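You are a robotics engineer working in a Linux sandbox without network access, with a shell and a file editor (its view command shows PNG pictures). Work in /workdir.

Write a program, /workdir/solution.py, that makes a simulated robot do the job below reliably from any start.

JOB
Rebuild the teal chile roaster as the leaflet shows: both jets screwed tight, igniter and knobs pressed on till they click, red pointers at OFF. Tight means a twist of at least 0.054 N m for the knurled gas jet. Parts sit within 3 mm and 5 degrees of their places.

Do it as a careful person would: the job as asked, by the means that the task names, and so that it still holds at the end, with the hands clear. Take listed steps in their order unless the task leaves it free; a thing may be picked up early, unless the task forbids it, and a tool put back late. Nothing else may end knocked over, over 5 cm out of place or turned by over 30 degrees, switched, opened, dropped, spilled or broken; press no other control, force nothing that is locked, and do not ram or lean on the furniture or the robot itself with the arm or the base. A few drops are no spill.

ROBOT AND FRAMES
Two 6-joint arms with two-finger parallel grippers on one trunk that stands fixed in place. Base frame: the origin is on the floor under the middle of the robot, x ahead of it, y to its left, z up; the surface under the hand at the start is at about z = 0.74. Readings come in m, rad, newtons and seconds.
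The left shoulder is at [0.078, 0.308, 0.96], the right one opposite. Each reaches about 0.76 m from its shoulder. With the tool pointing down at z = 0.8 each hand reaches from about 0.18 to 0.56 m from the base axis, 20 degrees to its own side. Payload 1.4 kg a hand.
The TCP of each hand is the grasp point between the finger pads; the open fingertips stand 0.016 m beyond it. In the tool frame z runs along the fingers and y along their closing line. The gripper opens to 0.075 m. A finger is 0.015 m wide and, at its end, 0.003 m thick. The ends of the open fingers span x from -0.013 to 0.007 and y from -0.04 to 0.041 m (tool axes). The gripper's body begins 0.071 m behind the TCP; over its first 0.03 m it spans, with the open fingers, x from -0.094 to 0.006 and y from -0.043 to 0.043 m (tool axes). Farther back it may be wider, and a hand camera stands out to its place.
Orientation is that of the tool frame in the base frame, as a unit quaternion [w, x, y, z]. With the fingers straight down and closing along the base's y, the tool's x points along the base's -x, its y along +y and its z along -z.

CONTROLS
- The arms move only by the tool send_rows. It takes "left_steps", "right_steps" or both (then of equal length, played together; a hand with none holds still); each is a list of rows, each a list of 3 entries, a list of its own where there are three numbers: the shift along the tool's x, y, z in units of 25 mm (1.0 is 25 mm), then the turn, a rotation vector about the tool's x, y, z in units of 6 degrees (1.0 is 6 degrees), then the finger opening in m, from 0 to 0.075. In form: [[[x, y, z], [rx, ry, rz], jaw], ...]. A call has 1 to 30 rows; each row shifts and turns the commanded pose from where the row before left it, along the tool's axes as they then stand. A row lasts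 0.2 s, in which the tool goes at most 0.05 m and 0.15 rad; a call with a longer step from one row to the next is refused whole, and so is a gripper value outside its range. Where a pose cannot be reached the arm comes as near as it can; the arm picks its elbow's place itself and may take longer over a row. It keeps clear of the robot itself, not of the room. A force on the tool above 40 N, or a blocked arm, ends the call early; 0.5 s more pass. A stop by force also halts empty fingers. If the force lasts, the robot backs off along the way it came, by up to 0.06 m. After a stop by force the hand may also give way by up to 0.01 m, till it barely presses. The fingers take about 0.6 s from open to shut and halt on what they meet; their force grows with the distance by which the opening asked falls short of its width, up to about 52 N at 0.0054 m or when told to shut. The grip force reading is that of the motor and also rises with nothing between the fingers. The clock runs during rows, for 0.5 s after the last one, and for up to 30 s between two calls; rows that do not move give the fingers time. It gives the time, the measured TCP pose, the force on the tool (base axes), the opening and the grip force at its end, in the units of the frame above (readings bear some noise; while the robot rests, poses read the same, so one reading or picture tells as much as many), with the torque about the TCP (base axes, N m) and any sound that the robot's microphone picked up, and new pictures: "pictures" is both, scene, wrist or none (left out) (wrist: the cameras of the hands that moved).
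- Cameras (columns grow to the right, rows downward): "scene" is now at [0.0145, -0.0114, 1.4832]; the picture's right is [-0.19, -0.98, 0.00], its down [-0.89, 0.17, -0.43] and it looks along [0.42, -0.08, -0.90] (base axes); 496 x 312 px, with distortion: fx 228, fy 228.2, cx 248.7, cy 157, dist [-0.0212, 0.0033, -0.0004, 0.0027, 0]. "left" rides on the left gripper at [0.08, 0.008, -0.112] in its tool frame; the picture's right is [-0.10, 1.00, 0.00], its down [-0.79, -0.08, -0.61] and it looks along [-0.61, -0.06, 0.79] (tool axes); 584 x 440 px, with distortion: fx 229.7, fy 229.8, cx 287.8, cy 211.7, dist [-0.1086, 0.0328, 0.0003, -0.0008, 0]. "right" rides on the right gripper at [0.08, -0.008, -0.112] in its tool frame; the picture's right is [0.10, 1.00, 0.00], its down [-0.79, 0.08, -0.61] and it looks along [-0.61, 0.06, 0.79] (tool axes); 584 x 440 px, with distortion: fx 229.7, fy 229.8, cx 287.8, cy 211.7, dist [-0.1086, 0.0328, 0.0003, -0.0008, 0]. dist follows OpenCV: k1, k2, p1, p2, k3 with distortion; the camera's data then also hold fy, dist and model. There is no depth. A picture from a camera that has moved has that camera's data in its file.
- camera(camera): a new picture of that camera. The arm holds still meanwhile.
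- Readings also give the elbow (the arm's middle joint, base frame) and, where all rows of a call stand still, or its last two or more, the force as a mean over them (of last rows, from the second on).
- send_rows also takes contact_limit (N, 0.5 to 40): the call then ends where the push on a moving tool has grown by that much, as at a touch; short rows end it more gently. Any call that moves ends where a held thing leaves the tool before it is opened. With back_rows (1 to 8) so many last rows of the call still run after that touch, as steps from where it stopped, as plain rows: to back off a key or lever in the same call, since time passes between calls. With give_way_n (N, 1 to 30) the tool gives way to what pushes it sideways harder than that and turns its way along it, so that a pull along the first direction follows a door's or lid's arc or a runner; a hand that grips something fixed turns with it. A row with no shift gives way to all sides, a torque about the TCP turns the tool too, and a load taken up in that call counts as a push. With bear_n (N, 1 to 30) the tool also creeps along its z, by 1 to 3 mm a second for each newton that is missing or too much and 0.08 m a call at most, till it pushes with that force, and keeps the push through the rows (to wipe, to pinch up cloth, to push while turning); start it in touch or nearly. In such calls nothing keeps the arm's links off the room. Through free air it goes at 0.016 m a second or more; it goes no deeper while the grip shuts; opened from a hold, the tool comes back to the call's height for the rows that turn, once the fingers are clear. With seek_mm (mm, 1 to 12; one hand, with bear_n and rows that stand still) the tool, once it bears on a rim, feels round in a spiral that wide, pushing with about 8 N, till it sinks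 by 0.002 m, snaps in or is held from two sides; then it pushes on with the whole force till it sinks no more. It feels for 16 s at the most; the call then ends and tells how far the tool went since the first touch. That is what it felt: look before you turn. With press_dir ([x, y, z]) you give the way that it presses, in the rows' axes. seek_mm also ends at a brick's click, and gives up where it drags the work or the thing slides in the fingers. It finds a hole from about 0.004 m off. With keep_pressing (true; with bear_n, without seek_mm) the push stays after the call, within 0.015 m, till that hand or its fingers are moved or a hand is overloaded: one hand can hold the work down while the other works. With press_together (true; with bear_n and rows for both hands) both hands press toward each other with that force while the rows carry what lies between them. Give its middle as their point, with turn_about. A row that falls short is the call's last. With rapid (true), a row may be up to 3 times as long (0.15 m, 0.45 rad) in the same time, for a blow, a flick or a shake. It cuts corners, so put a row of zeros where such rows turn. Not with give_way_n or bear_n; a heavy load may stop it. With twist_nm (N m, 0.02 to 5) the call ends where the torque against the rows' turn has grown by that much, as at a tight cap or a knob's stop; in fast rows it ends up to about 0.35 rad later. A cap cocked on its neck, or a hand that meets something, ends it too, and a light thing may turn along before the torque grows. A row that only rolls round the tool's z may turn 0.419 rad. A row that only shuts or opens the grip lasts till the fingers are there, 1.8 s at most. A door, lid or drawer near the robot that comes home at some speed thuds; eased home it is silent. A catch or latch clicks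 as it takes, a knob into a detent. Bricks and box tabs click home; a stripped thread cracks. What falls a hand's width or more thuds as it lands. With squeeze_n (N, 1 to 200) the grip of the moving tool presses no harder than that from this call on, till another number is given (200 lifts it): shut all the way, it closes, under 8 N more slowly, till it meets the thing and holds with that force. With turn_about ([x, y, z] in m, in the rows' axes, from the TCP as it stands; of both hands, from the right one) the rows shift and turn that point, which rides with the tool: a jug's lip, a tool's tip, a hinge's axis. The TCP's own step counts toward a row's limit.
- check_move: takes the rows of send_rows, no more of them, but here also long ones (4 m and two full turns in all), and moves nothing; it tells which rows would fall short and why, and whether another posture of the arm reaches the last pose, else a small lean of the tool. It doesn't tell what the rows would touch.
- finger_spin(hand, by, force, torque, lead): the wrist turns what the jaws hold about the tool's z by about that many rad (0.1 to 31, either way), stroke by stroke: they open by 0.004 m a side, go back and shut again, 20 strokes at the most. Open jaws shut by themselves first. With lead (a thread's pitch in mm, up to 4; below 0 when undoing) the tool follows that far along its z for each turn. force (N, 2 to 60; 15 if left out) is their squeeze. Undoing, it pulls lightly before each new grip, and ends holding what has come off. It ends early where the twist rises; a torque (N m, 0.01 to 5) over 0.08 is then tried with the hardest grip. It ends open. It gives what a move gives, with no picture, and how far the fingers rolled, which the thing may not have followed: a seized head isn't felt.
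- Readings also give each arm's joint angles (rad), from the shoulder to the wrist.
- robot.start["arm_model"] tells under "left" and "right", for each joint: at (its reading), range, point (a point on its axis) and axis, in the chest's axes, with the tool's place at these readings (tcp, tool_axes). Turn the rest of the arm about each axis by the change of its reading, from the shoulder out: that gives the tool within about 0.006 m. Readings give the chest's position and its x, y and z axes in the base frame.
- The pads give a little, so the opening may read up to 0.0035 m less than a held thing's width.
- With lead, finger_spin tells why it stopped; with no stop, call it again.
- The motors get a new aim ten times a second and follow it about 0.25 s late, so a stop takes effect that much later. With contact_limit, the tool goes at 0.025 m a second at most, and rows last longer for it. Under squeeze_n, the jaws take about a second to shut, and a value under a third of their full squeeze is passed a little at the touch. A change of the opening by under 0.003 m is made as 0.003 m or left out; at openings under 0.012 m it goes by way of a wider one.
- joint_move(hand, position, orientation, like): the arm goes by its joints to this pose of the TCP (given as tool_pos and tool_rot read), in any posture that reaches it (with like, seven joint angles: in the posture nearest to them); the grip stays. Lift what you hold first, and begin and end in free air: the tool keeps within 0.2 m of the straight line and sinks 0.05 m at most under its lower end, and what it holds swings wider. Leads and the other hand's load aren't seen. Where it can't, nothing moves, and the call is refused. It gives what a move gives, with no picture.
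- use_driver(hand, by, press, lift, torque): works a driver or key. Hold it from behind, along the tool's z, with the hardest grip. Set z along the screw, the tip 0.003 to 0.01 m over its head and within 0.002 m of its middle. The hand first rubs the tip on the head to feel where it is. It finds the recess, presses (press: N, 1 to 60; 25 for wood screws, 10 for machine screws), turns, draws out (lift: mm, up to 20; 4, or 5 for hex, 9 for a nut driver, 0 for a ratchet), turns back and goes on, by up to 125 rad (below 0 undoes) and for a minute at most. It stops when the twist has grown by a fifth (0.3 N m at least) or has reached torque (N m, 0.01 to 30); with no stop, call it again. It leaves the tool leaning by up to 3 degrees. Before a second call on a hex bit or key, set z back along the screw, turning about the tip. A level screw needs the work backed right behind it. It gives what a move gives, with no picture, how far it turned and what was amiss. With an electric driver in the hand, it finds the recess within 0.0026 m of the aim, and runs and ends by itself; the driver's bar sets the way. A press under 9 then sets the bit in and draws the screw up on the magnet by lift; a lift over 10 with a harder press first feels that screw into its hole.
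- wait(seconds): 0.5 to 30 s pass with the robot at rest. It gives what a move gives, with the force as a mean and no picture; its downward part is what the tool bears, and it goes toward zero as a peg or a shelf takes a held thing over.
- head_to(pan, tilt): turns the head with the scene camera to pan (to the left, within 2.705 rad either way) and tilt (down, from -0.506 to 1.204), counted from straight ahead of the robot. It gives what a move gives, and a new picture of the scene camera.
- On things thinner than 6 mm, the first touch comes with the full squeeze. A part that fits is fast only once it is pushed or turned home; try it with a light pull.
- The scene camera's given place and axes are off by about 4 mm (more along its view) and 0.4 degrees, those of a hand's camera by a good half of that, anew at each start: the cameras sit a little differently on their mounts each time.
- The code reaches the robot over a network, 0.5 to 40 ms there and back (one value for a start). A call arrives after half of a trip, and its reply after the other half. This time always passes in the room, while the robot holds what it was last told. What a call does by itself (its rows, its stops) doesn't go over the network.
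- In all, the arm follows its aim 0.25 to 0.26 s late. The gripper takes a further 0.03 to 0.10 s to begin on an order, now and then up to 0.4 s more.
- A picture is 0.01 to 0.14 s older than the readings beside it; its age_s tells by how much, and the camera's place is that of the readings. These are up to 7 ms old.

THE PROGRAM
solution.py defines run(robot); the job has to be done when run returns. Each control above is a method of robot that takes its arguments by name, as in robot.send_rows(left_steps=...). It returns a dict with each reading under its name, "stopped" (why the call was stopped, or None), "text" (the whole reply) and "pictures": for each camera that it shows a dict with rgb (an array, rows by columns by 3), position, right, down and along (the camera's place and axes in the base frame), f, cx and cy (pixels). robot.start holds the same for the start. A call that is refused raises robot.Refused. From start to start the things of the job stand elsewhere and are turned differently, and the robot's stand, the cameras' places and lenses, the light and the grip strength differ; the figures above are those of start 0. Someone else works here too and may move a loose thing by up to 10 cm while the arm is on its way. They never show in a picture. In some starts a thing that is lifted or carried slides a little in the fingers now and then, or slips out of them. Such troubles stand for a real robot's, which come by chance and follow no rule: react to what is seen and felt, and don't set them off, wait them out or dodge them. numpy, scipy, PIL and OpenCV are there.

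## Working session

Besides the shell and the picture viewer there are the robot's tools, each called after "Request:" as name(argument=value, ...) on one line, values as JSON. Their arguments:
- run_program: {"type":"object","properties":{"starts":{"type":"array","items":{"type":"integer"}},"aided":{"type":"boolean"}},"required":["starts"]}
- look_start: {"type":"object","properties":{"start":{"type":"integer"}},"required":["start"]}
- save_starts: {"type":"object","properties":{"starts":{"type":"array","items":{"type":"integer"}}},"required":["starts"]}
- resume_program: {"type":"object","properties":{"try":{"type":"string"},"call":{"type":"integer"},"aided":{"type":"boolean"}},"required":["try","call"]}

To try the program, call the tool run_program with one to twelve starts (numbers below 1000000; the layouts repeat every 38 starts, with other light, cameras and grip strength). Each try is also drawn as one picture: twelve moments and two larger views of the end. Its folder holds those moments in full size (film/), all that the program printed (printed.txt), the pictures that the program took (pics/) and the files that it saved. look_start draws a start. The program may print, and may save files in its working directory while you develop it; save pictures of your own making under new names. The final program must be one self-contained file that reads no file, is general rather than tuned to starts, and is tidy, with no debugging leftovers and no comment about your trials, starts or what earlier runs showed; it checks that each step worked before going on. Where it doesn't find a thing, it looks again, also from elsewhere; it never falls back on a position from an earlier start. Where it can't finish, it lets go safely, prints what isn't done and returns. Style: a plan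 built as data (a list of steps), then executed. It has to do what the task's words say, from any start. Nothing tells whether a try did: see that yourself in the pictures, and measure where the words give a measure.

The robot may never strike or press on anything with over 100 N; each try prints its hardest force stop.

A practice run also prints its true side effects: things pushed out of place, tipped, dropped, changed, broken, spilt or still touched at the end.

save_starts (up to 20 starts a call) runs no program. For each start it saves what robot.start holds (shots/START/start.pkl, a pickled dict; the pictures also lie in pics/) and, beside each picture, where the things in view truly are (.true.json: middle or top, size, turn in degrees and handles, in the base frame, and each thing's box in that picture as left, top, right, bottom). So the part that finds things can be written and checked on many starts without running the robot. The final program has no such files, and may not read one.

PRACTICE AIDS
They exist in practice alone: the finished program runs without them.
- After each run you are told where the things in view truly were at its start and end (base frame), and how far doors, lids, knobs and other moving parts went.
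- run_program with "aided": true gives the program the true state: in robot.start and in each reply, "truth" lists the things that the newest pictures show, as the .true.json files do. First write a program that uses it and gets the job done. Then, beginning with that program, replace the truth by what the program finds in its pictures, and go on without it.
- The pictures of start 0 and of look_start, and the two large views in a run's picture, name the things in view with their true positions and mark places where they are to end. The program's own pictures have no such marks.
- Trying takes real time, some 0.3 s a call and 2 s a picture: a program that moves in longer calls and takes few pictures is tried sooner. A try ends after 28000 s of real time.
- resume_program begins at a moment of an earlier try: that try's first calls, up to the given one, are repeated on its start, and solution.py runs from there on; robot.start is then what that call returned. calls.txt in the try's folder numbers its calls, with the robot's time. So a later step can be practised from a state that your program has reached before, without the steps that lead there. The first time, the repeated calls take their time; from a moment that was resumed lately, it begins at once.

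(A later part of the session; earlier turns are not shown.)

```bash
cd /workdir; cat src/52* src/54* src/60*
```

```text
# ------------------------------------------------- finding things in pictures

class Model:
    """A shape to look for. Its first solid is the one that tells most."""

    swell = 0.5    # pixels

    def __init__(self, name, shape):
        self.name, self.shape = name, shape
        self.cores = {}
        for colour in dict.fromkeys(solid.colour for solid in shape):
            points = np.vstack([solid.core() for solid in shape if solid.colour == colour])
            self.cores[colour] = np.random.default_rng(0).permutation(points)[:60]

    def measure(self, shot, pose, reach):
        """Points on the outline, and how far and how clearly the picture shows it beside them."""
        eye, own = carry(inv(pose), shot.eye), [(self.shape, pose)]
        step = 2.5 * norm(eye) / shot.focal[0]
        edges = carry_edges(pose, np.vstack([solid.edges(eye, step) for solid in self.shape]))
        edges = edges[shot.sees(edges[:, :3], self.shape, pose, slack=0.2)]
        if len(edges) < 6:
            raise Unseen(f"the {self.name} is out of view")
        pixels, normals = edge_normals(shot, edges)
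        left, right = (cast(own, shot.eye, shot.rays(pixels + k * normals))[1] for k in (1, -1))
        profile = edge_profiles(shot, shot.bands, pixels, normals, reach)
        rise = profile[:, 5:-1] - profile[:, 1:-5]
        band = np.minimum(left, right) % FINGER
        response = np.sign(right - left)[:, None] * rise[np.arange(len(edges)), :, band]
        response += 0.3 * abs(rise[..., BLACK])
        keep = left != right
        if keep.sum() < 6:
            raise Unseen(f"the {self.name} is hidden")
        outward, (offset, weight) = np.sign(left - right)[keep], best_peaks(response[keep], reach)
        return edges[keep, :3], pixels[keep], normals[keep] * outward[:, None], offset * outward, weight

    def halo(self, attitude):
        """Points around the first solid, where its colour should have ended."""
        points = carry(attitude, self.shape[0].points(5))
        middle, height = (points.min(0) + points.max(0)) / 2, np.ptp(points[:, 2])
        rim = (shadow(points) - middle) * (1, 1, 0)
        rim = outline(rim, norm(rim).max() / 3)[:, :3]
        return middle + rim * (1.1 + (3 + 0.3 * height) / norm(rim))[:, None]

    def likeness(self, shot, attitude, places=np.zeros((1, 3))):
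        """How well the colours in a picture suit this attitude at each of many places."""
        def share(colour, points):
            like, seen = shot.likeness_at(colour, places[:, None] + points)
            return like.sum(1) / np.maximum(seen.sum(1), 0.6 * len(points))

        first, *others = (share(colour, carry(attitude, points))
                          for colour, points in self.cores.items())
        return first + 0.3 * sum(others) - share(self.shape[0].colour, self.halo(attitude))

    def guesses(self, shot, attitudes, places, count):
        """The likeliest poses among these attitudes at these places."""
        colour, poses, scores = self.shape[0].colour, [], []
        for attitude in attitudes:
            probes = places[:, None] + carry(attitude, self.cores[colour][:8])
            likely = places[shot.likeness_at(colour, probes)[0].mean(1) > 0.25]
            if len(likely):
                scores.append(self.likeness(shot, attitude, likely))
                poses.append(attitude + np.pad(likely[..., None], ((0, 0), (0, 1), (3, 0))))
        if not poses:
            return []
        scores, poses = np.concatenate(scores), np.concatenate(poses)
        apart = 4 + 0.15 * np.ptp(self.cores[colour], axis=0).max()
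        return [poses[k] for k in best_apart(poses[:, :3, 3], scores, apart, count) if scores[k] > 0.4]


class Landmark(Model):
    """A wooden thing that lies on the table and helps to calibrate the arms."""

    level = TABLE

    def candidates(self, shot, guess, reach, step, turns, count):
        places = grid(guess[:2, 3], reach, step).reshape(-1, 3) + (0, 0, TABLE)
        return self.guesses(shot, [at(0, 0, 0, yaw_of(guess) + a) for a in turns], places, count)


BOARD = Landmark("board", [box(WOOD, (-150, 150), (-137.5, 137.5), (0, 6))])
STAND = Landmark("stand", [box(WOOD, (-42.5, 42.5), (-135, 135), (0, 22))])
# Other people's things lie to the left of the board: low ones first, then tall ones.
KEEP_OUT = [box(WOOD, (-190, 250), (141, 400), (0, 45)), box(WOOD, (-190, 250), (177, 400), (0, 195))]


# --------------------------------------------------------------- the parts
# A part's frame has its origin under its middle, as it sits on the roaster.

ROUND = 15    # a round part is taken to look the same after every turn of so many degrees
ALONG_X = frame(w=(0, np.pi / 2, 0))
LEANS = range(-20, 56, 5)


@dataclass(eq=False)
class Grip:
    poses: np.ndarray    # of the hand, in the part's frame
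    width: float
    opening: int
    squeeze: int = 200

    def fits(self, width):
        return abs(width - self.width) < 3.5


def pinches(point, yaws=(0,), leans=LEANS):
    return np.array([pinch(point, yaw, lean) for yaw in yaws for lean in leans])


def table_pinches(rest, places, yaws, leans):
    """Grasps on a part that lies so, with the fingertips just off the table."""
    return inv(rest) @ np.vstack([pinches((x, y, 1.7), yaws, leans) for x, y in places])


def plate(corners):
    """A black piece that stands in the x-z plane."""
    return Hull(BLACK, [(x, y, z) for x, z in corners for y in (-3.65, 3.65)])


def lying(radius, middle):
    return at(-middle, 0, radius) @ ALONG_X


def headings(rest, period, step):
    """The distinct attitudes of a part that rests so and, upright, has this symmetry."""
    return [at(0, 0, 0, yaw) @ rest for yaw in range(0, period if abs(rest[2, 2]) > 0.9 else 360, step)]


@dataclass(eq=False)
class Kind(Model):
    name: str
    shape: list
    grips: list
    lift: float                 # so far above its seat, it is clear of it
    count: int = 1
    weight: float = 0.0         # N
    symmetry: int = ROUND
    play: float = 2.0           # so far off its seat, it still goes in
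    enough: float = 1.2         # how much outline and colour together prove it to be there
    rests: tuple = (np.eye(4),)    # the ways in which it lies on flat ground
    homes: tuple = ()           # its places in the stand
    spare_turns: tuple = ()     # turns at which a seat can hold it between two grasps

    def __post_init__(self):
        super().__init__(self.name, self.shape)
        self.turns = np.array([at(0, 0, 0, yaw) for yaw in range(0, 360, self.symmetry)])
        self.surface = points_on(self.shape, 6)
        self.radius = int(norm(self.surface[:, :2]).max())

    def best_turn(self, shot, pose):
        """The pose turned about the part's own axis, if that suits the picture's colours better."""
        if self.symmetry == ROUND:
            return pose
        yaws = range(-self.symmetry // 2, self.symmetry // 2, 5)
        merits = [self.likeness(shot, pose @ at(0, 0, 0, yaw))[0] + 0.02 * (yaw == 0) for yaw in yaws]
        return pose @ at(0, 0, 0, yaws[np.argmax(merits)])

    def in_view(self, shot, pose):
        return (norm(pose[:3, 3] - shot.eye) < 420
                and shot.sees(carry(pose, self.surface), self.shape).mean() > 0.62)


@dataclass(eq=False)
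class Part:
    kind: Kind
    pose: np.ndarray


JET = Kind(
    "gas jet", [Tube(BRASS, 7.3, 0, 10), Tube(BRASS, 2.5, 10, 15)],
    [Grip(pinches((0, 0, 3.5)), 13.7, 25, 25)], lift=9, count=2, play=1.5,
    homes=[at(x, 110, 22) for x in (-23, 23)])
FALLEN = lying(6, 19)
IGNITER = Kind(
    "igniter", [Tube(WHITE, 6, 9, 29.8), Tube(WHITE, 3.5, 29.8, 32), Tube(BRASS, 2.7, 0, 9)],
    [Grip(table_pinches(FALLEN, [(-3, y) for y in (-2, 0, 2)], (75, 90, 105, 255, 270, 285), (0, 20, 40)),
          31.5, 42, 25),
     Grip(table_pinches(FALLEN, [(x, 0) for x in (-5, 0, 6)], (0, 180), range(-30, 56, 5)), 10.6, 19, 40),
     Grip(pinches((0, 0, 14), leans=range(-45, 56, 5)), 10.6, 26, 40)],
    lift=11, play=1.5, rests=[np.eye(4), FALLEN], homes=[at(0, 60, 13)])
BURNER = Kind(
    "burner body", [Tube(METAL, 56, 18, 24), Tube(METAL, 49.4, 0, 18), Tube(METAL, 35, 24, 28, 31),
                    Tube(METAL, 14.5, 24, 37), Tube(METAL, 9.5, 37, 43),
                    *(Tube(BLACK, 3.1, 24, 24.3, pose=at(0, y, 0)) for y in (22, -22))],
    [Grip(pinches((0, 0, 26), range(0, 180, 10)), 28.6, 44),
     Grip(pinches((0, 0, 38.5), range(0, 180, 10), range(60, 80, 4)), 18.5, 36)], lift=20, weight=2.3, symmetry=180)
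LARGE_RING = Kind(
    "large flame ring", [Tube(BRASS, 56, 0, 13.3, 37.2)],
    [Grip(pinches((0, 46.6, 5.5), (0, 180)), 19.2, 34)], lift=10, weight=4.0)
LARGE_COVER = Kind(
    "large flame cover", [Tube(BLACK, 60, 8.5, 12, 30), Tube(BLACK, 35, 0, 8.5, 32)],
    [Grip(pinches((0, 45, 3), (0, 180)), 30.2, 44)], lift=10, weight=2.5)
SMALL_RING = Kind(
    "small flame ring", [Tube(BRASS, 18.5, 0, 13.5, 10.5)],
    [Grip(pinches((0, 0, 4)), 35.8, 46)], lift=12, weight=0.8)
SMALL_COVER = Kind(
    "small flame cover", [Tube(BLACK, 22, 6.7, 11.6), Tube(BLACK, 9.5, 0, 6.7)],
    [Grip(pinches((0, 0, 3)), 42.6, 56)], lift=11, weight=0.8)
SUPPORT = Kind(
    "pan support", [plate([(-11.5, 0), (11.5, 0), (11.5, 69.5), (-11.5, 69.5)]),
                    plate([(11.5, 48), (20.5, 58), (20.5, 69.5), (11.5, 69.5)]),
                    plate([(20.5, 58), (50, 64), (50, 69.5), (20.5, 69.5)]),
                    plate([(-11.5, 69.5), (-4, 69.5), (-4, 77), (-11.5, 77)])],
    [Grip(pinches((0, 0, 50), (0, 180), range(-30, 46, 5)), 7.6, 24)], lift=20, count=4, weight=0.6,
    symmetry=360, play=1.0, rests=[], homes=[at(0, y, 6) for y in (11, -29, -69, -109)],
    spare_turns=(0, 180))
KNOB = Kind(
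    "gas knob", [Tube(WHITE, 19.8, 0, 13.5), box(WHITE, (-17.7, 17.7), (-5.5, 5.5), (13.5, 27.5)),
                 box(RED, (2.5, 15.5), (-1.5, 1.5), (27.5, 27.8))],
    [Grip(pinches((0, 0, 4), range(0, 360, 15)), 38.6, 54), Grip(pinches((0, 0, 16), (0, 180)), 10.9, 28)],
    lift=18, count=2, weight=0.3, symmetry=360)
SCREEN = Kind(
    "roasting screen", [Tube(METAL, 100, 0, 7, 93), Tube(WOOD, 9.3, 112, 171, pose=at(0, 0, 26) @ ALONG_X)],
    [Grip(np.array([hand_pose((123, 0, 26), yaw, lean, side) @ at(0, 0, -6) for yaw in (0, 180)
                    for lean in range(-10, 31, 10) for side in range(-45, 46, 9)]), 19.0, 44)],
    lift=14, weight=2.3, symmetry=360, enough=1.6, spare_turns=(90, 180, 270))
KINDS = (SCREEN, LARGE_COVER, LARGE_RING, BURNER, SUPPORT, SMALL_COVER, KNOB, SMALL_RING, IGNITER, JET)


# ------------------------------------------------------------- calibration

LANDMARKS = (ROASTER, BOARD, STAND)


class Calibration:
    """A Kalman filter over the errors of both arms' readings and the landmarks' places.

    An arm's errors are joint offsets, a shift of its base, a shift and a turn of
    its tool, and a local rest that fades as the arm moves on."""

    LOCAL = np.r_[0.9, 0.9, 0.9, np.radians([0.4, 0.4, 0.2])]
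    ARM = np.r_[np.radians([0.5, 0.5, 0.7, 3.5, 2.2, 2.8]), 4, 4, 5, 2, 2, 4, [0.007] * 3, LOCAL]
    STATES = dict(zip(("left", "right", *LANDMARKS), np.split(np.arange(51), (21, 42, 45, 48))))

    def __init__(self):
        self.state, self.covariance, self.last_q = np.zeros(51), np.zeros((51, 51)), {}
        for side in SHOULDER:
            # In the usual working posture, the base's shift makes up for the offsets.
            factors = np.eye(21)
            factors[6:9, :6] = -forward(side, np.array([0, -0.9, 1.2, 1.27, 0, 0]))[1][:3]
            factors *= self.ARM
            self.covariance[np.ix_(*[self.STATES[side]] * 2)] = factors @ factors.T

    def place(self, landmark):
        x, y, yaw = self.state[self.STATES[landmark]]
        return at(x, y, landmark.level, np.degrees(yaw))

    def put(self, landmark, pose, shift, turn):
        """Start again from this pose of a landmark, good to so many mm and degrees."""
        states = self.STATES[landmark]
        self.state[states] = *pose[:2, 3], np.radians(yaw_of(pose))
        self.covariance[states, :] = self.covariance[:, states] = 0
        self.doubt(landmark, shift, turn)

    def doubt(self, landmark, shift, turn):
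        states = self.STATES[landmark]
        self.covariance[states, states] += np.array([shift, shift, np.radians(turn)]) ** 2

    def errors(self, side):
        offsets, shift, tool, local = np.split(self.state[self.STATES[side]], (6, 9, 15))
        return offsets, frame(tool[:3], tool[3:]), local + np.r_[shift, 0, 0, 0]

    def pose(self, side, q):
        """Where the hand truly is at these readings of the joints."""
        offsets, tool, rest = self.errors(side)
        return nudge(forward(side, q + offsets)[0] @ tool, rest)

    def angles(self, side, poses, least_bend):
        offsets, tool, rest = self.errors(side)
        return inverse(side, nudge(poses, -rest) @ inv(tool), least_bend) - offsets

    def moved_to(self, side, q):
        """Let the local error fade. A nearly straight arm's readings count for little."""
        keep = np.exp(-norm(q - self.last_q.get(side, q + 9)) / 0.5)
        local = self.STATES[side][-6:]
        self.state[local] *= keep
        self.covariance[local, :] *= keep
        self.covariance[:, local] *= keep
        size = self.LOCAL * (1 + np.array([8, 8, 8, 2, 2, 2]) * ramp(q[2], 0.85, 0.25) ** 2)
        self.covariance[local, local] += (1 - keep ** 2) * size ** 2
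        self.last_q[side] = q

    def sensitivity(self, side, q, point, landmark=None):
        """How the twist by which a thing at this point seems off depends on the state."""
        T, J = forward(side, q + self.errors(side)[0])
        lever = np.eye(6)
        lever[:3, 3:] = np.cross(np.eye(3), point - T[:3, 3]).T
        H = np.zeros((6, 51))
        H[:, self.STATES[side]] = -lever @ np.hstack(
            [J, np.eye(6, 3), np.kron(np.eye(2), T[:3, :3]), np.eye(6)])
        if landmark:
            H[[0, 1, 5], self.STATES[landmark]] = 1
        return H

    def spread(self, H):
        return H @ self.covariance @ H.T + spread(0.3, 0.3, 0.1, 0.1)

    def update(self, H, seen, information):
        """Take in the twist by which a landmark seemed off its expected pose."""
        noise = inv(information + 1e-3 * inv(self.spread(H))) + spread(0.1, 0.1, 0.03, 0.03)
        gain = self.covariance @ H.T @ inv(H @ self.covariance @ H.T + noise)
        self.state += gain @ seen
        self.covariance -= gain @ H @ self.covariance
        self.covariance = (self.covariance + self.covariance.T) / 2
```

```bash
cd /workdir; cat src/70* src/80*
```

```text
# ------------------------------------------------------------------ an arm

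TRAVEL_HEIGHT = 845.0    # nothing of the hand or its load goes lower between two places
EASY_BEND = 0.85         # an elbow that is bent less reads badly and may stall
TRUNK = (170, 860)       # the hand is kept ahead of this x or above this z
DITHER = np.outer([1, -0.85, 0.7, -0.55, 0.4, -0.25, 0.1, 0], [12, 16, -16, 16, 16, 16]) / 1000


class Arm:
    """Moves one arm between true poses, through its joint angles."""

    def __init__(self, robot, side, calibration):
        self.robot, self.side, self.calibration = robot, side, calibration
        self.take(robot.start)
        self.mount = inv(forward(side, self.q)[0]) @ camera_pose(robot.start["pictures"][side])
        self.lens_shift = np.zeros(3)
        self.command = self.q     # the joint angles last asked for
        self.bias = np.zeros(6)   # by how much they lead the readings at rest
        self.jaw = 75.0           # the opening asked for
        self.load = None          # the part in the hand
        self.hold = None          # the grip that holds it
        self.held = np.eye(4)     # its pose in the tool frame
        self.weight = 0.0         # how much of it the arm bears
        self.clicks = 0

    def take(self, reply):
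        read = frame(1000 * np.array(reply[self.side + "_tool_pos"]))
        w, x, y, z = reply[self.side + "_tool_rot"]
        read[:3, :3] = Rotation.from_quat([x, y, z, w]).as_matrix()
        self.reply, self.q = reply, inverse(self.side, read)
        self.width = 1000 * reply[self.side + "_width"]

    @property
    def pose(self):
        return self.calibration.pose(self.side, self.q)

    def heading(self, point):
        return np.degrees(np.arctan2(*(point - SHOULDER[self.side])[1::-1]))

    def angles(self, poses, least_bend=LOW[2]):
        return self.calibration.angles(self.side, poses, least_bend)

    def strain(self, poses):
        """A cost for each pose that grows near the arm's limits and is infinite beyond them."""
        q = self.angles(poses, 0.0)
        margin = np.minimum(q - LOW, HIGH - q).min(-1)
        bend = np.minimum(q[..., 2], inverse(self.side, poses)[..., 2])
        room = (carry(poses, HAND_CORNERS)[..., ::2] - TRUNK).max(-1).min(-1)
        cost = (100 * np.maximum(0, 1.05 - bend) ** 2 + 300 * np.maximum(0, 0.22 - margin) ** 2
                + 0.1 * np.maximum(0, 25 - room) ** 2 + 20 * np.maximum(0, -2.0 - q[..., 1]))
        return np.where((margin > 0.03) & (bend > LOW[2]) & (room > 5), cost, np.inf)

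    def aim(self, pose, force=(0, 0, 0), least_bend=LOW[2]):
        """The joint angles to ask for, for the hand to carry its load at a pose and push so."""
        q = np.clip(self.angles(pose, least_bend), LOW, HIGH)
        lift = np.array([0, 0, self.weight])
        wrench = np.r_[lift + force, np.cross(pose[:3, :3] @ self.held[:3, 3], lift)]
        return q + self.bias + forward(self.side, q)[1].T @ wrench / STIFFNESS

    def play(self, path, **options):
        """Send one row for each set of joint angles."""
        for first in range(0, len(path), 30):
            rows, pose = [], forward(self.side, self.command)[0]
            for self.command in np.clip(path[first:first + 30], LOW - 0.03, HIGH + 0.01):
                step = inv(pose) @ forward(self.side, self.command)[0]
                pose = pose @ step
                turn = Rotation.from_matrix(step[:3, :3]).as_rotvec(degrees=True)
                rows.append([(step[:3, 3] / 25).tolist(), (turn / 6).tolist(), self.jaw / 1000])
            self.take(self.robot.send_rows(**{self.side + "_steps": rows}, **options))
            self.clicks += any(sound in self.reply["text"] for sound in ("snap", "click"))
            if self.reply["stopped"]:
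                self.command = self.q
                raise Trouble(f"the {self.side} arm stopped: {self.reply['stopped']}")

    def paced(self, path, pace):
        """Rows through these joint angles at up to so many mm a row, easing in and out."""
        path = np.array([self.command, *path])
        poses = [forward(self.side, q)[0] for q in path]
        steps = np.array([twist(b, a) for a, b in zip(poses, poses[1:])])
        costs = np.max([norm(steps[:, :3]), 320 * norm(steps[:, 3:]),
                        250 * abs(np.diff(path, axis=0)).max(1)], 0) / pace
        marks = np.r_[0, np.cumsum(costs + 1e-6)]
        count = int(np.ceil(marks[-1])) + 2
        speeds = np.minimum(1, np.minimum(np.arange(count), np.arange(count)[::-1]) * 0.4 + 0.3)
        times = np.cumsum(speeds) / speeds.sum() * marks[-1]
        return np.transpose([np.interp(times, marks, joint) for joint in path.T])

    def follow(self, path, pace=40.0):
        self.play(self.paced(path, pace))

    def straight(self, start, end):
        """Joint angles along a line. Where it rises, the elbow is not stretched further."""
        lower = min(start, end, key=lambda pose: pose[2, 3])
        upright = norm(twist(end, start)[:2]) < 3
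        least_bend = min(EASY_BEND, self.angles(lower)[2] - 0.15) if upright else 0
        step = twist(end, start)
        count = int(max(norm(step[:3]) / 15, norm(step[3:]) / 0.06)) + 1
        return [self.aim(nudge(start, step * k / count), least_bend=max(LOW[2], least_bend))
                for k in range(1, count + 1)]

    def line(self, pose, pace=25.0):
        self.follow(self.straight(self.pose, pose), pace)

    def outline(self):
        """Points on the hand and its load, in the tool frame."""
        load = [carry(self.held, self.load.kind.surface)] if self.load else []
        return np.vstack([*hand_points(round(self.width)), *load])

    def travel(self, pose, relief):
        """Go straight up, across above everything on the way, and straight down to the pose."""
        points, floor = self.outline(), TRAVEL_HEIGHT

        def aloft(T):
            return raised(T, max(0, floor - carry(T, points)[:, 2].min()))

        def eased(T):
            return self.calibration.pose(self.side, self.angles(aloft(T), EASY_BEND))

        for floor in np.arange(floor, 1000, 12):
            q0, q1 = self.angles(eased(self.pose)), self.angles(eased(pose))
            across = np.array([eased(self.calibration.pose(self.side, q))
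                               for q in np.linspace(q0, q1, int(abs(q1 - q0).max() / 0.05) + 2)])
            if relief.clearance(across, points, 22).min() > 20:
                break
        self.follow(self.straight(self.pose, aloft(self.pose)) + [self.aim(T) for T in across]
                    + self.straight(aloft(pose), pose))

    def settle(self, pose, within=0.6, tries=4, point=(0, 0, 0)):
        """Shake the joints' friction off and correct until a point of the hand is in place."""
        for k in range(tries):
            self.play(self.aim(pose) + DITHER if k else
                      [*self.paced([self.aim(pose)], 20)[:-1], *self.aim(pose) + DITHER])
            lag = np.clip(self.angles(pose), LOW, HIGH) - self.q
            self.bias = np.clip(self.bias + (0.5 if k else 0.8) * lag, -0.08, 0.08)
            error = carry(pose, point) - carry(self.pose, point)
            if norm(error[:2]) < within and abs(error[2]) < 2 * within:
                break

    def relax(self):
        """Stop pushing and carrying, so that the arm does not spring when it lets go."""
        self.weight = 0.0
        self.follow([self.q + self.bias], 20)

    def grip(self, opening, **options):
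        self.jaw = float(np.clip(opening, 0, 75))
        self.play([self.command], **options)

    def shoot(self, bodies):
        picture = self.robot.camera(camera=self.side)["pictures"][self.side]
        self.q = inverse(self.side, camera_pose(picture) @ inv(self.mount))
        self.calibration.moved_to(self.side, self.q)
        shot = Shot(picture, None)
        self.locate(shot, bodies)
        return shot

    def locate(self, shot, bodies):
        """Give a shot the camera's pose and the bodies in view, as they are known by now."""
        hand = self.pose
        load = [(self.load.kind.shape, hand @ self.held)] if self.load else []
        shot.pose = hand @ frame(self.lens_shift) @ self.mount
        shot.bodies = [(hand_shape(round(self.width)), hand), *load, *bodies]

    def spread_at(self, point):
        """The covariance with which the camera tells the pose of a thing at this point."""
        return self.calibration.spread(self.calibration.sensitivity(self.side, self.q, point))


# --------------------------------------------------------------- the bench

TABLE_PLACES = grid((490, 0), (330, 570), 3).reshape(-1, 3)
VIEW_ATTITUDES = np.array([hand_pose((0, 0, 0), yaw, lean) @ at(0, 0, 0, roll)
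                           for yaw in range(-75, 76, 25) for lean in range(0, 61, 5)
                           for roll in range(-90, 91, 30)])


class Bench:
    """Both arms, and what their cameras have told about the things on the table."""

    def __init__(self, robot):
        self.robot, self.calibration = robot, Calibration()
        self.arms = [Arm(robot, side, self.calibration) for side in SHOULDER]
        self.loose = []     # parts that lie about
        self.fitted = []    # steps whose parts sit on their seats
        self.last_place = {}    # where each kind of part was last known to be
        self.surveyed = False    # whether the roaster has been looked for since it was last seen

    @property
    def roaster(self):
        return self.calibration.place(ROASTER)

    @property
    def carrier(self):
        """The arm that holds a part, if any does."""
        return next((arm for arm in self.arms if arm.load), None)

    def fixtures(self, without=None):
        return ([(landmark.shape, self.calibration.place(landmark)) for landmark in LANDMARKS]
                + [(step.kind.shape, self.roaster @ step.seat) for step in self.fitted
                   if step is not without])

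    def bodies(self, without=None):
        return self.fixtures(without) + [(part.kind.shape, part.pose) for part in self.loose
                                         if part is not without]

    def relief(self, without=None):
        return Relief([*self.bodies(without), (KEEP_OUT, self.calibration.place(BOARD))])

    def free_seats(self, kind):
        return [self.roaster @ step.seat for step in PLAN
                if step.kind is kind and step not in self.fitted]

    def homes(self, kind):
        return [self.calibration.place(STAND) @ home for home in kind.homes]

    def nearer_arm(self, point):
        return min(self.arms, key=lambda arm: norm(point - SHOULDER[arm.side]))

    # Moving the cameras

    def park(self, arm):
        sign = np.sign(SHOULDER[arm.side][1])
        pose = hand_pose((250, 450 * sign, 960), 40 * sign, 10)
        if norm(arm.pose[:3, 3] - pose[:3, 3]) > 60:
            arm.travel(pose, self.relief())

    def move(self, arm, pose):
        """Get the other arm out of the way and bring this one to a pose."""
        self.park(self.arms[arm is self.arms[0]])
        arm.travel(pose, self.relief())

    def viewpoint(self, arm, point, distance, direction):
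        """A pose from which the hand camera sees a point past the fingers, about so."""
        attitudes = at(0, 0, 0, arm.heading(point)) @ VIEW_ATTITUDES
        sights = attitudes[:, :3, :3] @ (-0.27, 0, 0.96)
        slant = np.degrees(np.arccos(np.clip(sights @ direction / norm(direction), -1, 1)))
        relief, points, options = self.relief(), arm.outline(), []
        for back in (0, 30, 60, 120):
            poses = attitudes.copy()
            poses[:, :3, 3] = point - (distance + back) * sights - poses[:, :3, :3] @ arm.mount[:3, 3]
            cost = slant + 0.15 * back + 3 * arm.strain(poses) + 3 * norm(arm.angles(poses) - arm.q)
            cost[relief.clearance(poses, points, 22) < 20] = np.inf
            options.append((cost.min(), poses[cost.argmin()]))
        cost, pose = min(options, key=lambda option: option[0])
        if cost == np.inf:
            raise Unseen("no view of the place can be reached")
        return pose

    def look(self, arm, point, distance, direction=(0, 0, -1)):
        if not arm.load:
            arm.jaw = 75.0
        self.move(arm, self.viewpoint(arm, point, distance, np.array(direction)))
        arm.play([arm.command])
        return self.shoot(arm)

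    def shoot(self, arm):
        """Take a picture and correct the calibration by the landmarks in it."""
        shot = arm.shoot(self.bodies())
        shot.landmarks = [landmark for landmark in LANDMARKS if self.sight(arm, shot, landmark)]
        self.surveyed &= ROASTER not in shot.landmarks
        return shot

    # Landmarks

    def sight(self, arm, shot, landmark, reach=0):
        """Measure a landmark where it is expected, or up to so far from there."""
        calibration = self.calibration
        calibration.doubt(landmark, 0.15, 0.04)
        expected = calibration.place(landmark)
        H = calibration.sensitivity(arm.side, arm.q, expected[:3, 3], landmark)
        doubt = calibration.spread(H)
        try:
            fits = [fit_edges(shot, landmark, expected, 4 * doubt, (6, 4, 2, 2))]
            if fits[0].score < 0.65:
                fits += [fit_edges(shot, landmark, expected, 4 * doubt, (16, 12, 8, 6, 4, 2, 2))]
            if reach and fits[-1].score < 0.55:
                fits += [fit_edges(shot, landmark, guess, 4 * doubt + spread(10, 1, 0.2, 3),
                                   (10, 8, 6, 4, 3, 2, 2))
                         for guess in landmark.candidates(shot, expected, reach, reach / 10,
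                                                          range(-9, 10, 3), 5)]
        except Unseen:
            return False
        fit = max(fits, key=lambda fit: fit.score)
        seen = twist(fit.pose, expected)
        surprise = seen @ inv(doubt) @ seen
        note("sight " + landmark.name, shot, landmark, fit, seen, surprise)
        if fit.score < 0.42 or fit.count < 60 or (surprise > 30 and fit.score < 0.55):
            return False
        if surprise > 30:
            calibration.doubt(landmark, norm(seen[:2]), abs(np.degrees(seen[5])))
        calibration.update(H, seen, fit.information / (4 if landmark is ROASTER else 16))
        arm.locate(shot, self.bodies())
        return True

    def survey_roaster(self, arm):
        for distance, direction in ((240, (0, 0, -1)), (320, (0, 0, -1)), (220, (1, 0, -2))):
            shot = self.look(arm, carry(self.roaster, (-30, 0, 0)), distance, direction)
            if ROASTER in shot.landmarks or self.sight(arm, shot, ROASTER, 55):
                self.surveyed = True
                return
        self.find_landmarks()
        raise Trouble("the roaster was not where it had been")

    def find_landmarks(self):
        """Find the roaster, the board and the stand with the head's camera."""
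        for arm in self.arms:
            self.park(arm)
        missing = list(LANDMARKS)
        for pan, tilt in ((0, 0.95), (0.35, 0.85), (-0.35, 0.85)):
            picture = self.robot.head_to(pan=pan, tilt=tilt)["pictures"]["scene"]
            shot = Shot(picture, camera_pose(picture))
            for landmark in list(missing):
                fit = overview(shot, landmark)
                note("overview " + landmark.name, shot, landmark, fit)
                if fit.score > 0.35:
                    self.calibration.put(landmark, fit.pose, 8, 1.5)
                    missing.remove(landmark)
            if not missing:
                return
        raise Trouble(f"the {missing[0].name} is not in sight")

    def place_lens(self, arm):
        """Measure where the hand camera sits, by its own fingers over the bare table."""
        sign = np.sign(SHOULDER[arm.side][1])
        for y in (300, 360, 240):
            self.move(arm, hand_pose((260, y * sign, 910), -90 * sign))
            shot, hand = arm.shoot([]), arm.pose
            fit = fit_edges(shot, Fingers(arm.width), hand, spread(3, 3, 0.01, 0.01), (10, 6, 4, 2, 2))
            note("fingers", shot, None, fit, (inv(fit.pose) @ hand)[:3, 3])
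            if fit.score > 0.55:
                arm.lens_shift += (inv(fit.pose) @ hand)[:3, 3]
                return
        raise Trouble(f"the {arm.side} fingers can't be made out")

    # Parts

    def rest(self, kind, pose):
        """The pose in which a part would lie about here, and whether it would lie level."""
        seats = [seat for seat in self.free_seats(kind) if abs(seat[2, 3] - pose[2, 3]) < 3]
        for home in self.homes(kind) + seats:
            if norm(home[:2, 3] - pose[:2, 3]) < 6 and pose[2, 2] > 0.98:
                return at(*pose[:2, 3], home[2, 3], yaw_of(pose)), True
        ground = Relief(self.fixtures())
        for rest in kind.rests:
            if abs(rest[2, 2] - pose[2, 2]) < 0.5:
                placed = pose @ inv(rest)
                under = carry(rest, kind.surface)
                high = ground.height(carry(placed, under[under[:, 2] < 2])).max()
                if ground.height(circle(placed[:3, 3], 4, 3)).min() > high - 1:
                    return at(*placed[:2, 3], high, yaw_of(placed)) @ rest, True
        return pose, False

    def examine(self, arm, shot, kind, pose):
        """Fit a part to a picture, starting from about this pose."""
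        for reaches in ((9, 6, 4, 3, 2), (3, 2, 2)):
            pose, level = self.rest(kind, kind.best_turn(shot, pose))
            doubt = spread(6, 0.5, 0.5, 8) if level else spread(6, 3, 8, 8)
            fit = fit_edges(shot, kind, pose, doubt + arm.spread_at(pose[:3, 3]), reaches)
            pose = fit.pose
        return fit

    def remeasure(self, arm, shot, part):
        """Fit a known part anew, or forget it if the picture does not show it there."""
        fit = best_nearby(lambda pose: self.examine(arm, shot, part.kind, pose), part.pose)
        note("again " + part.kind.name, shot, part.kind, fit)
        if fit.score > 0.45:
            part.pose = self.rest(part.kind, fit.pose)[0]
        else:
            self.forget(part)
        return fit

    def forget(self, part):
        self.loose.remove(part)
        self.last_place[part.kind] = part.pose[:3, 3]

    def missing(self, kind):
        there = self.loose + self.fitted + [arm.load for arm in self.arms if arm.load]
        return kind.count - sum(thing.kind is kind for thing in there)

    def take_stock(self, arm, shot):
        """Measure the known parts in a picture anew, and look for those that are missing."""
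        shot.blank(self.fixtures())
        for part in [part for part in self.loose if part.kind.in_view(shot, part.pose)]:
            self.remeasure(arm, shot, part)
        arm.locate(shot, self.bodies())
        shot.blank(self.bodies())
        for kind in KINDS:
            self.admit(arm, shot, kind, self.homes(kind))
            if self.missing(kind):
                places = self.open_places(shot)
                self.admit(arm, shot, kind, [guess for rest in kind.rests for guess in
                                             kind.guesses(shot, headings(rest, ROUND, 15), places, 4)])

    def open_places(self, shot):
        """Places in a picture where no known part lies."""
        places = TABLE_PLACES.copy()
        places[:, 2] = Relief(self.fixtures()).height(places)
        places = places[(self.relief().height(places) == places[:, 2]) & (norm(places - shot.eye) < 420)]
        return places[shot.inside(shot.project(places))]

    def admit(self, arm, shot, kind, guesses):
        """Take on the missing parts that a picture shows near these guesses, the clearest first."""
        def evidence(fit):
            return fit.score + kind.likeness(shot, fit.pose)[0]

        fits = [self.examine(arm, shot, kind, guess) for guess in guesses
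                if self.missing(kind) and kind.in_view(shot, guess)]
        for fit in sorted(fits, key=evidence, reverse=True):
            note("stock " + kind.name, shot, kind, fit, evidence(fit))
            new = all(norm((part.pose - fit.pose)[:3, 3]) > 10 for part in self.loose if part.kind is kind)
            if new and self.missing(kind) and fit.score > 0.45 and evidence(fit) > kind.enough:
                self.loose.append(Part(kind, self.rest(kind, fit.pose)[0]))
                arm.locate(shot, self.bodies())
                shot.blank([(kind.shape, fit.pose)])

    def survey_parts(self):
        for landmark, x in ((STAND, -20), (STAND, 160), (BOARD, -110), (BOARD, 70)):
            point = carry(self.calibration.place(landmark), (x, 0, 10))
            arm = self.nearer_arm(point)
            self.take_stock(arm, self.look(arm, point, 260))

    def search(self, kind):
        """The loose parts of a kind. If none is known, look over the table, nearest places first."""
        near = self.last_place.get(kind, self.roaster[:3, 3])
        points = grid((460, 0), (220, 420), (220, 210)).reshape(-1, 3) + (0, 0, TABLE + 20)
        points = [near, *sorted(points, key=lambda point: norm(point - near))]
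        while not (parts := [part for part in self.loose if part.kind is kind]):
            if not points:
                raise Trouble(f"no {kind.name} is to be found")
            arm = self.nearer_arm(points[0])
            self.take_stock(arm, self.look(arm, points.pop(0), 260))
        return parts

    def inspect(self, arm, kind, pose):
        """Measure a part on the roaster from two sides. Gives its pose there, if it was seen."""
        doubt, seen = spread(3, 3, 4, 5), False
        for side in (-1, 1):
            middle = carry(self.roaster @ pose, kind.surface.mean(0))
            shot = self.look(arm, middle, 150 + kind.radius, (0.3, 0.8 * side, -1))
            fit = best_nearby(lambda guess: fit_edges(shot, kind, guess, doubt, (8, 5, 3, 2, 2)),
                              self.roaster @ pose)
            note("inspect " + kind.name, shot, kind, fit)
            if fit.score > 0.4:
                pose, seen = inv(self.roaster) @ fit.pose, True
                doubt = inv(inv(doubt) + fit.information / 4) + spread(0.4, 0.4, 0.4, 0.4)
        return pose if seen else None


def best_nearby(fit_from, pose):
    """The fit from a pose or, if that one is poor, from a little to the side if that is better."""
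    fit = fit_from(pose)
    if fit.score > 0.7:
        return fit
    others = [fit_from(at(*shift, 0) @ pose) for shift in ((5, 0), (-5, 0), (0, 5), (0, -5))]
    return max([fit, *others], key=lambda other: other.score + 0.05 * (other is fit))


def overview(shot, landmark):
    """The best fit of a landmark anywhere in a picture of the whole table."""
    fits = [Fit(None, 0.0, 0, None)]
    for yaw in (0, 180) if landmark is ROASTER else (0,):
        middle = at(520, 0, landmark.level, yaw)
        for rough in landmark.candidates(shot, middle, (200, 420), 12, (-5, 5), 2):
            fits += [fit_edges(shot, landmark, guess, spread(10, 2, 0.5, 5), (6, 4, 3, 2, 2))
                     for guess in landmark.candidates(shot, rough, 16, 4, range(-15, 16, 3), 1)]
    return max(fits, key=lambda fit: fit.score)
```

```bash
cd /workdir; cat src/82* src/90* src/95*
```

```text
# ----------------------------------------------------- planning the grasps

EXTRA_MOVE = 25.0    # the cost of setting a part down once more
CRAMPED, HOPELESS = 80.0, 200.0


def hand_costs(arm, poses, opening, relief):
    """What it costs to bring the open hand down to each of these poses."""
    lean = np.degrees(np.arccos(np.clip(-poses[..., 2, 2], -1, 1)))
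    gaze = np.degrees(np.arccos(np.clip(poses[..., 2, :3] @ (0.54, 0, -0.84), -1, 1)))
    cost = (arm.strain(poses) + 0.5 * np.minimum(arm.strain(raised(poses, 25)), 100)
            + 0.15 * lean + 0.3 * np.maximum(0, gaze - 80))
    near = (cost < np.inf) & (lean < 74)
    tips, rest = hand_points(opening)
    for points, margin, room, price in ((tips, 1, 1.5, 100), (tips, 2, 0, 2), (tips, 4, 0, 0.5),
                                        (rest, 4, 3, 30), (rest, 9, 15, 0.5)):
        lack = np.maximum(0, room - relief.clearance(poses[near], points, margin))
        cost[near] += price * np.minimum(lack, 10)
    return np.where(near, cost, np.inf)


class Route:
    """The cheapest way of a part to its seat, if need be with a new grasp on the way."""

    def __init__(self, bench, part, step):
        self.part, self.kind, self.arm = part, part.kind, bench.carrier
        self.relief = bench.relief(without=part)
        self.ways = list(itertools.product(bench.arms, self.kind.grips))
        self.stations = [bench.roaster @ step.seat]
        self.solve()
        if self.cost > EXTRA_MOVE + 10:
            self.stations += self.spare_seats(bench) + self.spare_places(bench)
            self.solve()

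    def spare_seats(self, bench):
        others = [other.pose for other in bench.loose if other is not self.part]
        return [seat @ at(0, 0, 0, turn) for seat in bench.free_seats(self.kind)
                if all(norm((seat - pose)[:3, 3]) > 20 for pose in others)
                for turn in self.kind.spare_turns]

    def spare_places(self, bench):
        """Poses on bare table near the robot."""
        radius = self.kind.radius
        places = grid((380, 0), (160, 420), 20).reshape(-1, 3) + (0, 0, TABLE)
        places = places[(self.relief.height(places, radius + 25) == TABLE) & (places[:, 0] > 180 + radius)]
        if len(places) == 0 or self.kind.spare_turns:
            return []
        crowding = sum(self.relief.height(places, radius + more) > TABLE for more in (50, 80))
        merit = -abs(places[:, 0] - 300) - abs(abs(places[:, 1]) - 200) / 2 - 60 * crowding
        return [frame(places[k]) @ attitude for k in best_apart(places, merit, 120, 5)
                for attitude in headings(self.kind.rests[-1], self.kind.symmetry, 30)]

    def costs(self, arm, grip, pose, grasps, relief):
        """Rows for the part's equal turns, and columns for the grasps."""
        return hand_costs(arm, pose @ self.kind.turns[:, None] @ grasps, grip.opening, relief)

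    def solve(self):
        """Find what it costs to go on from each station, and from that the best next move."""
        tables = [np.array([self.costs(arm, grip, station, grip.poses, self.relief).min(0)
                            for station in self.stations]) for arm, grip in self.ways]
        onward = np.r_[0, np.full(len(self.stations) - 1, np.inf)]
        for _ in range(4):
            after = [(1.5 * table + onward[:, None]).min(0) for table in tables]
            again = np.min([(table + then).min(1) for table, then in zip(tables, after)], 0)
            onward = np.minimum(onward, again + EXTRA_MOVE)
        if self.arm and self.arm.load:
            self.choose_station(onward)
        else:
            self.choose_grasp(after)

    def choose_grasp(self, after):
        options = []
        for (arm, grip), then in zip(self.ways, after):
            cost = self.costs(arm, grip, self.part.pose, grip.poses, self.relief) + then
            turn, grasp = np.unravel_index(cost.argmin(), cost.shape)
            options.append((cost.min(), arm, grip, self.kind.turns[turn] @ grip.poses[grasp]))
        self.cost, self.arm, self.grip, self.grasp = min(options, key=lambda option: option[0])

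    def choose_station(self, onward):
        """Where to set the part down as it now sits in the hand, and at which of its equal turns."""
        cost = np.array([self.costs(self.arm, self.arm.hold, station, inv(self.arm.held)[None], self.relief)
                         for station in self.stations])[..., 0] * 1.5 + onward[:, None]
        station, turn = np.unravel_index(cost.argmin(), cost.shape)
        self.cost, self.final = cost.min(), station == 0
        self.station = self.stations[station] @ self.kind.turns[turn]


RAKE = Grip(np.array([at(-gap, 0, 7) @ frame(w=(0, np.radians(tilt), 0)) @ pinch((9, 0, 0), yaw, lean)
                      for gap in (3, 5, 7) for tilt in (0, 10) for yaw in (90, 270) for lean in (-15, 0, 15, 30)]),
            0, 18)


def plan_rake(bench, part):
    """Cost, arm, first pose and pull of the best way to roll a lying part to where it can be taken."""
    kind, relief, options = part.kind, bench.relief(without=part), []
    middle = carry(part.pose, kind.shape[0].core().mean(0))
    ground = at(*middle[:2], middle[2] - kind.radius, yaw_of(part.pose @ inv(ALONG_X)))
    for arm, heading in itertools.product(bench.arms, (60, 75, 90, 105, 120, 240, 255, 270, 285, 300)):
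        way = (ground @ at(0, 0, 0, heading))[:3, 0]
        starts = np.vstack([ground @ at(x, 0, 0, heading) @ RAKE.poses for x in (-6, 0, 6)])
        lead = np.tile(carry(RAKE.poses, PADS[:3, 3][None])[:, 0, 0], 3)
        first = hand_costs(arm, starts, RAKE.opening, relief) + 3 * lead + 0.1 * abs(heading % 180 - 90)
        worst = 0
        for length in (8, 13, 20, 30, 42) if first.min() < 2 * HOPELESS else ():
            pull = frame(length * way)
            worst = np.maximum(worst, hand_costs(arm, pull @ starts, RAKE.opening, relief))
            cost = first + worst + min(
                hand_costs(arm, pull @ part.pose @ grip.poses, grip.opening, relief).min() for grip in kind.grips)
            options.append((cost.min() - 0.1 * length, arm, starts[cost.argmin()], pull))
    return min(options, key=lambda option: option[0], default=(np.inf, None, None, None))


# ---------------------------------------------------------------- the plan

@dataclass(eq=False)
class Step:
    name: str
    kind: Kind
    seat: np.ndarray
    fasten: object = None


def slot(angle):
    return at(0, 0, 0, angle) @ at(101.65, 0, 1, 180)


PLAN = [
    Step("screw in the left gas jet", JET, at(*STUDS[0], 3), screw),
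    Step("screw in the right gas jet", JET, at(*STUDS[1], 3), screw),
    Step("press in the igniter", IGNITER, at(*SOCKET, 2), press),
    Step("set the burner body over the jets", BURNER, at(0, 0, 0)),
    Step("set on the large flame ring", LARGE_RING, at(0, 0, 24)),
    Step("set on the large flame cover", LARGE_COVER, at(0, 0, 32)),
    Step("set on the small flame ring", SMALL_RING, at(0, 0, 36)),
    Step("set on the small flame cover", SMALL_COVER, at(0, 0, 43.5)),
    Step("put in the back left pan support", SUPPORT, slot(45)),
    Step("put in the back right pan support", SUPPORT, slot(315)),
    Step("put in the front left pan support", SUPPORT, slot(135)),
    Step("put in the front right pan support", SUPPORT, slot(225)),
    Step("press on the left knob", KNOB, at(*STEMS[0], 3), press),
    Step("press on the right knob", KNOB, at(*STEMS[1], 3), press),
    Step("lay the screen on the supports", SCREEN, at(0, 0, 70.5, -90)),
]


# ---------------------------------------------------------- doing the plan

PATIENCE = 8    # troubles that one piece of work may meet


def get_bearings(bench):
    bench.find_landmarks()
    for arm in bench.arms:
        bench.place_lens(arm)
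        bench.survey_roaster(arm)


def seat_part(bench, step):
    for _ in range(12):
        (deliver if bench.carrier else fetch)(bench, step)
        if step in bench.fitted:
            return
    raise Trouble(f"the {step.kind.name} does not get nearer to its seat")


def recover(bench, trouble):
    """After a trouble: stop pushing, see what the hands still hold, and lift them clear."""
    for arm in bench.arms:
        arm.bias, arm.command = np.zeros(6), arm.q
        if arm.pose[2, 3] > 930 and not arm.load:
            continue
        arm.play([arm.command] * 3)
        if arm.load and not arm.hold.fits(arm.width):
            bench.last_place[arm.load.kind], arm.load = np.r_[arm.pose[:2, 3], TABLE + 30], None
        arm.weight = arm.load.kind.weight if arm.load else 0.0
        if not arm.load and arm.jaw == 0:
            arm.grip(arm.width + 12)
        arm.line(raised(arm.pose, 30))
    if isinstance(trouble, Unseen):
        bench.survey_roaster(bench.carrier or bench.nearer_arm(bench.roaster[:3, 3]))


def persist(bench, work, *arguments):
    """Do a piece of work, and after a trouble go on with it from where things then stand."""
    trouble = None
    for _ in range(PATIENCE):
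        try:
            if trouble:
                recover(bench, trouble)
            return work(bench, *arguments)
        except (Trouble, bench.robot.Refused) as error:
            note("TROUBLE", str(error))
            trouble = error
    raise Trouble(str(trouble))


def stand_back(bench):
    """Put back what a hand still holds, and take both hands out of the way."""
    if bench.carrier:
        put(bench, bench.carrier, inv(bench.roaster) @ bench.carrier.load.pose)
    for arm in bench.arms:
        bench.park(arm)


def run(robot):
    bench, todo = Bench(robot), list(PLAN)
    try:
        for work in (get_bearings, bring_roaster, Bench.survey_parts):
            persist(bench, work)
        for step in PLAN:
            persist(bench, seat_part, step)
            if step.fasten:
                persist(bench, step.fasten, step)
            todo.remove(step)
    except Trouble as trouble:
        print(f"Stopped, because {trouble}. Not done:", *(step.name for step in todo), sep="\n- ")
    try:
        persist(bench, stand_back)
    except Trouble as trouble:
        print(f"The hands are not out of the way, because {trouble}.")
```

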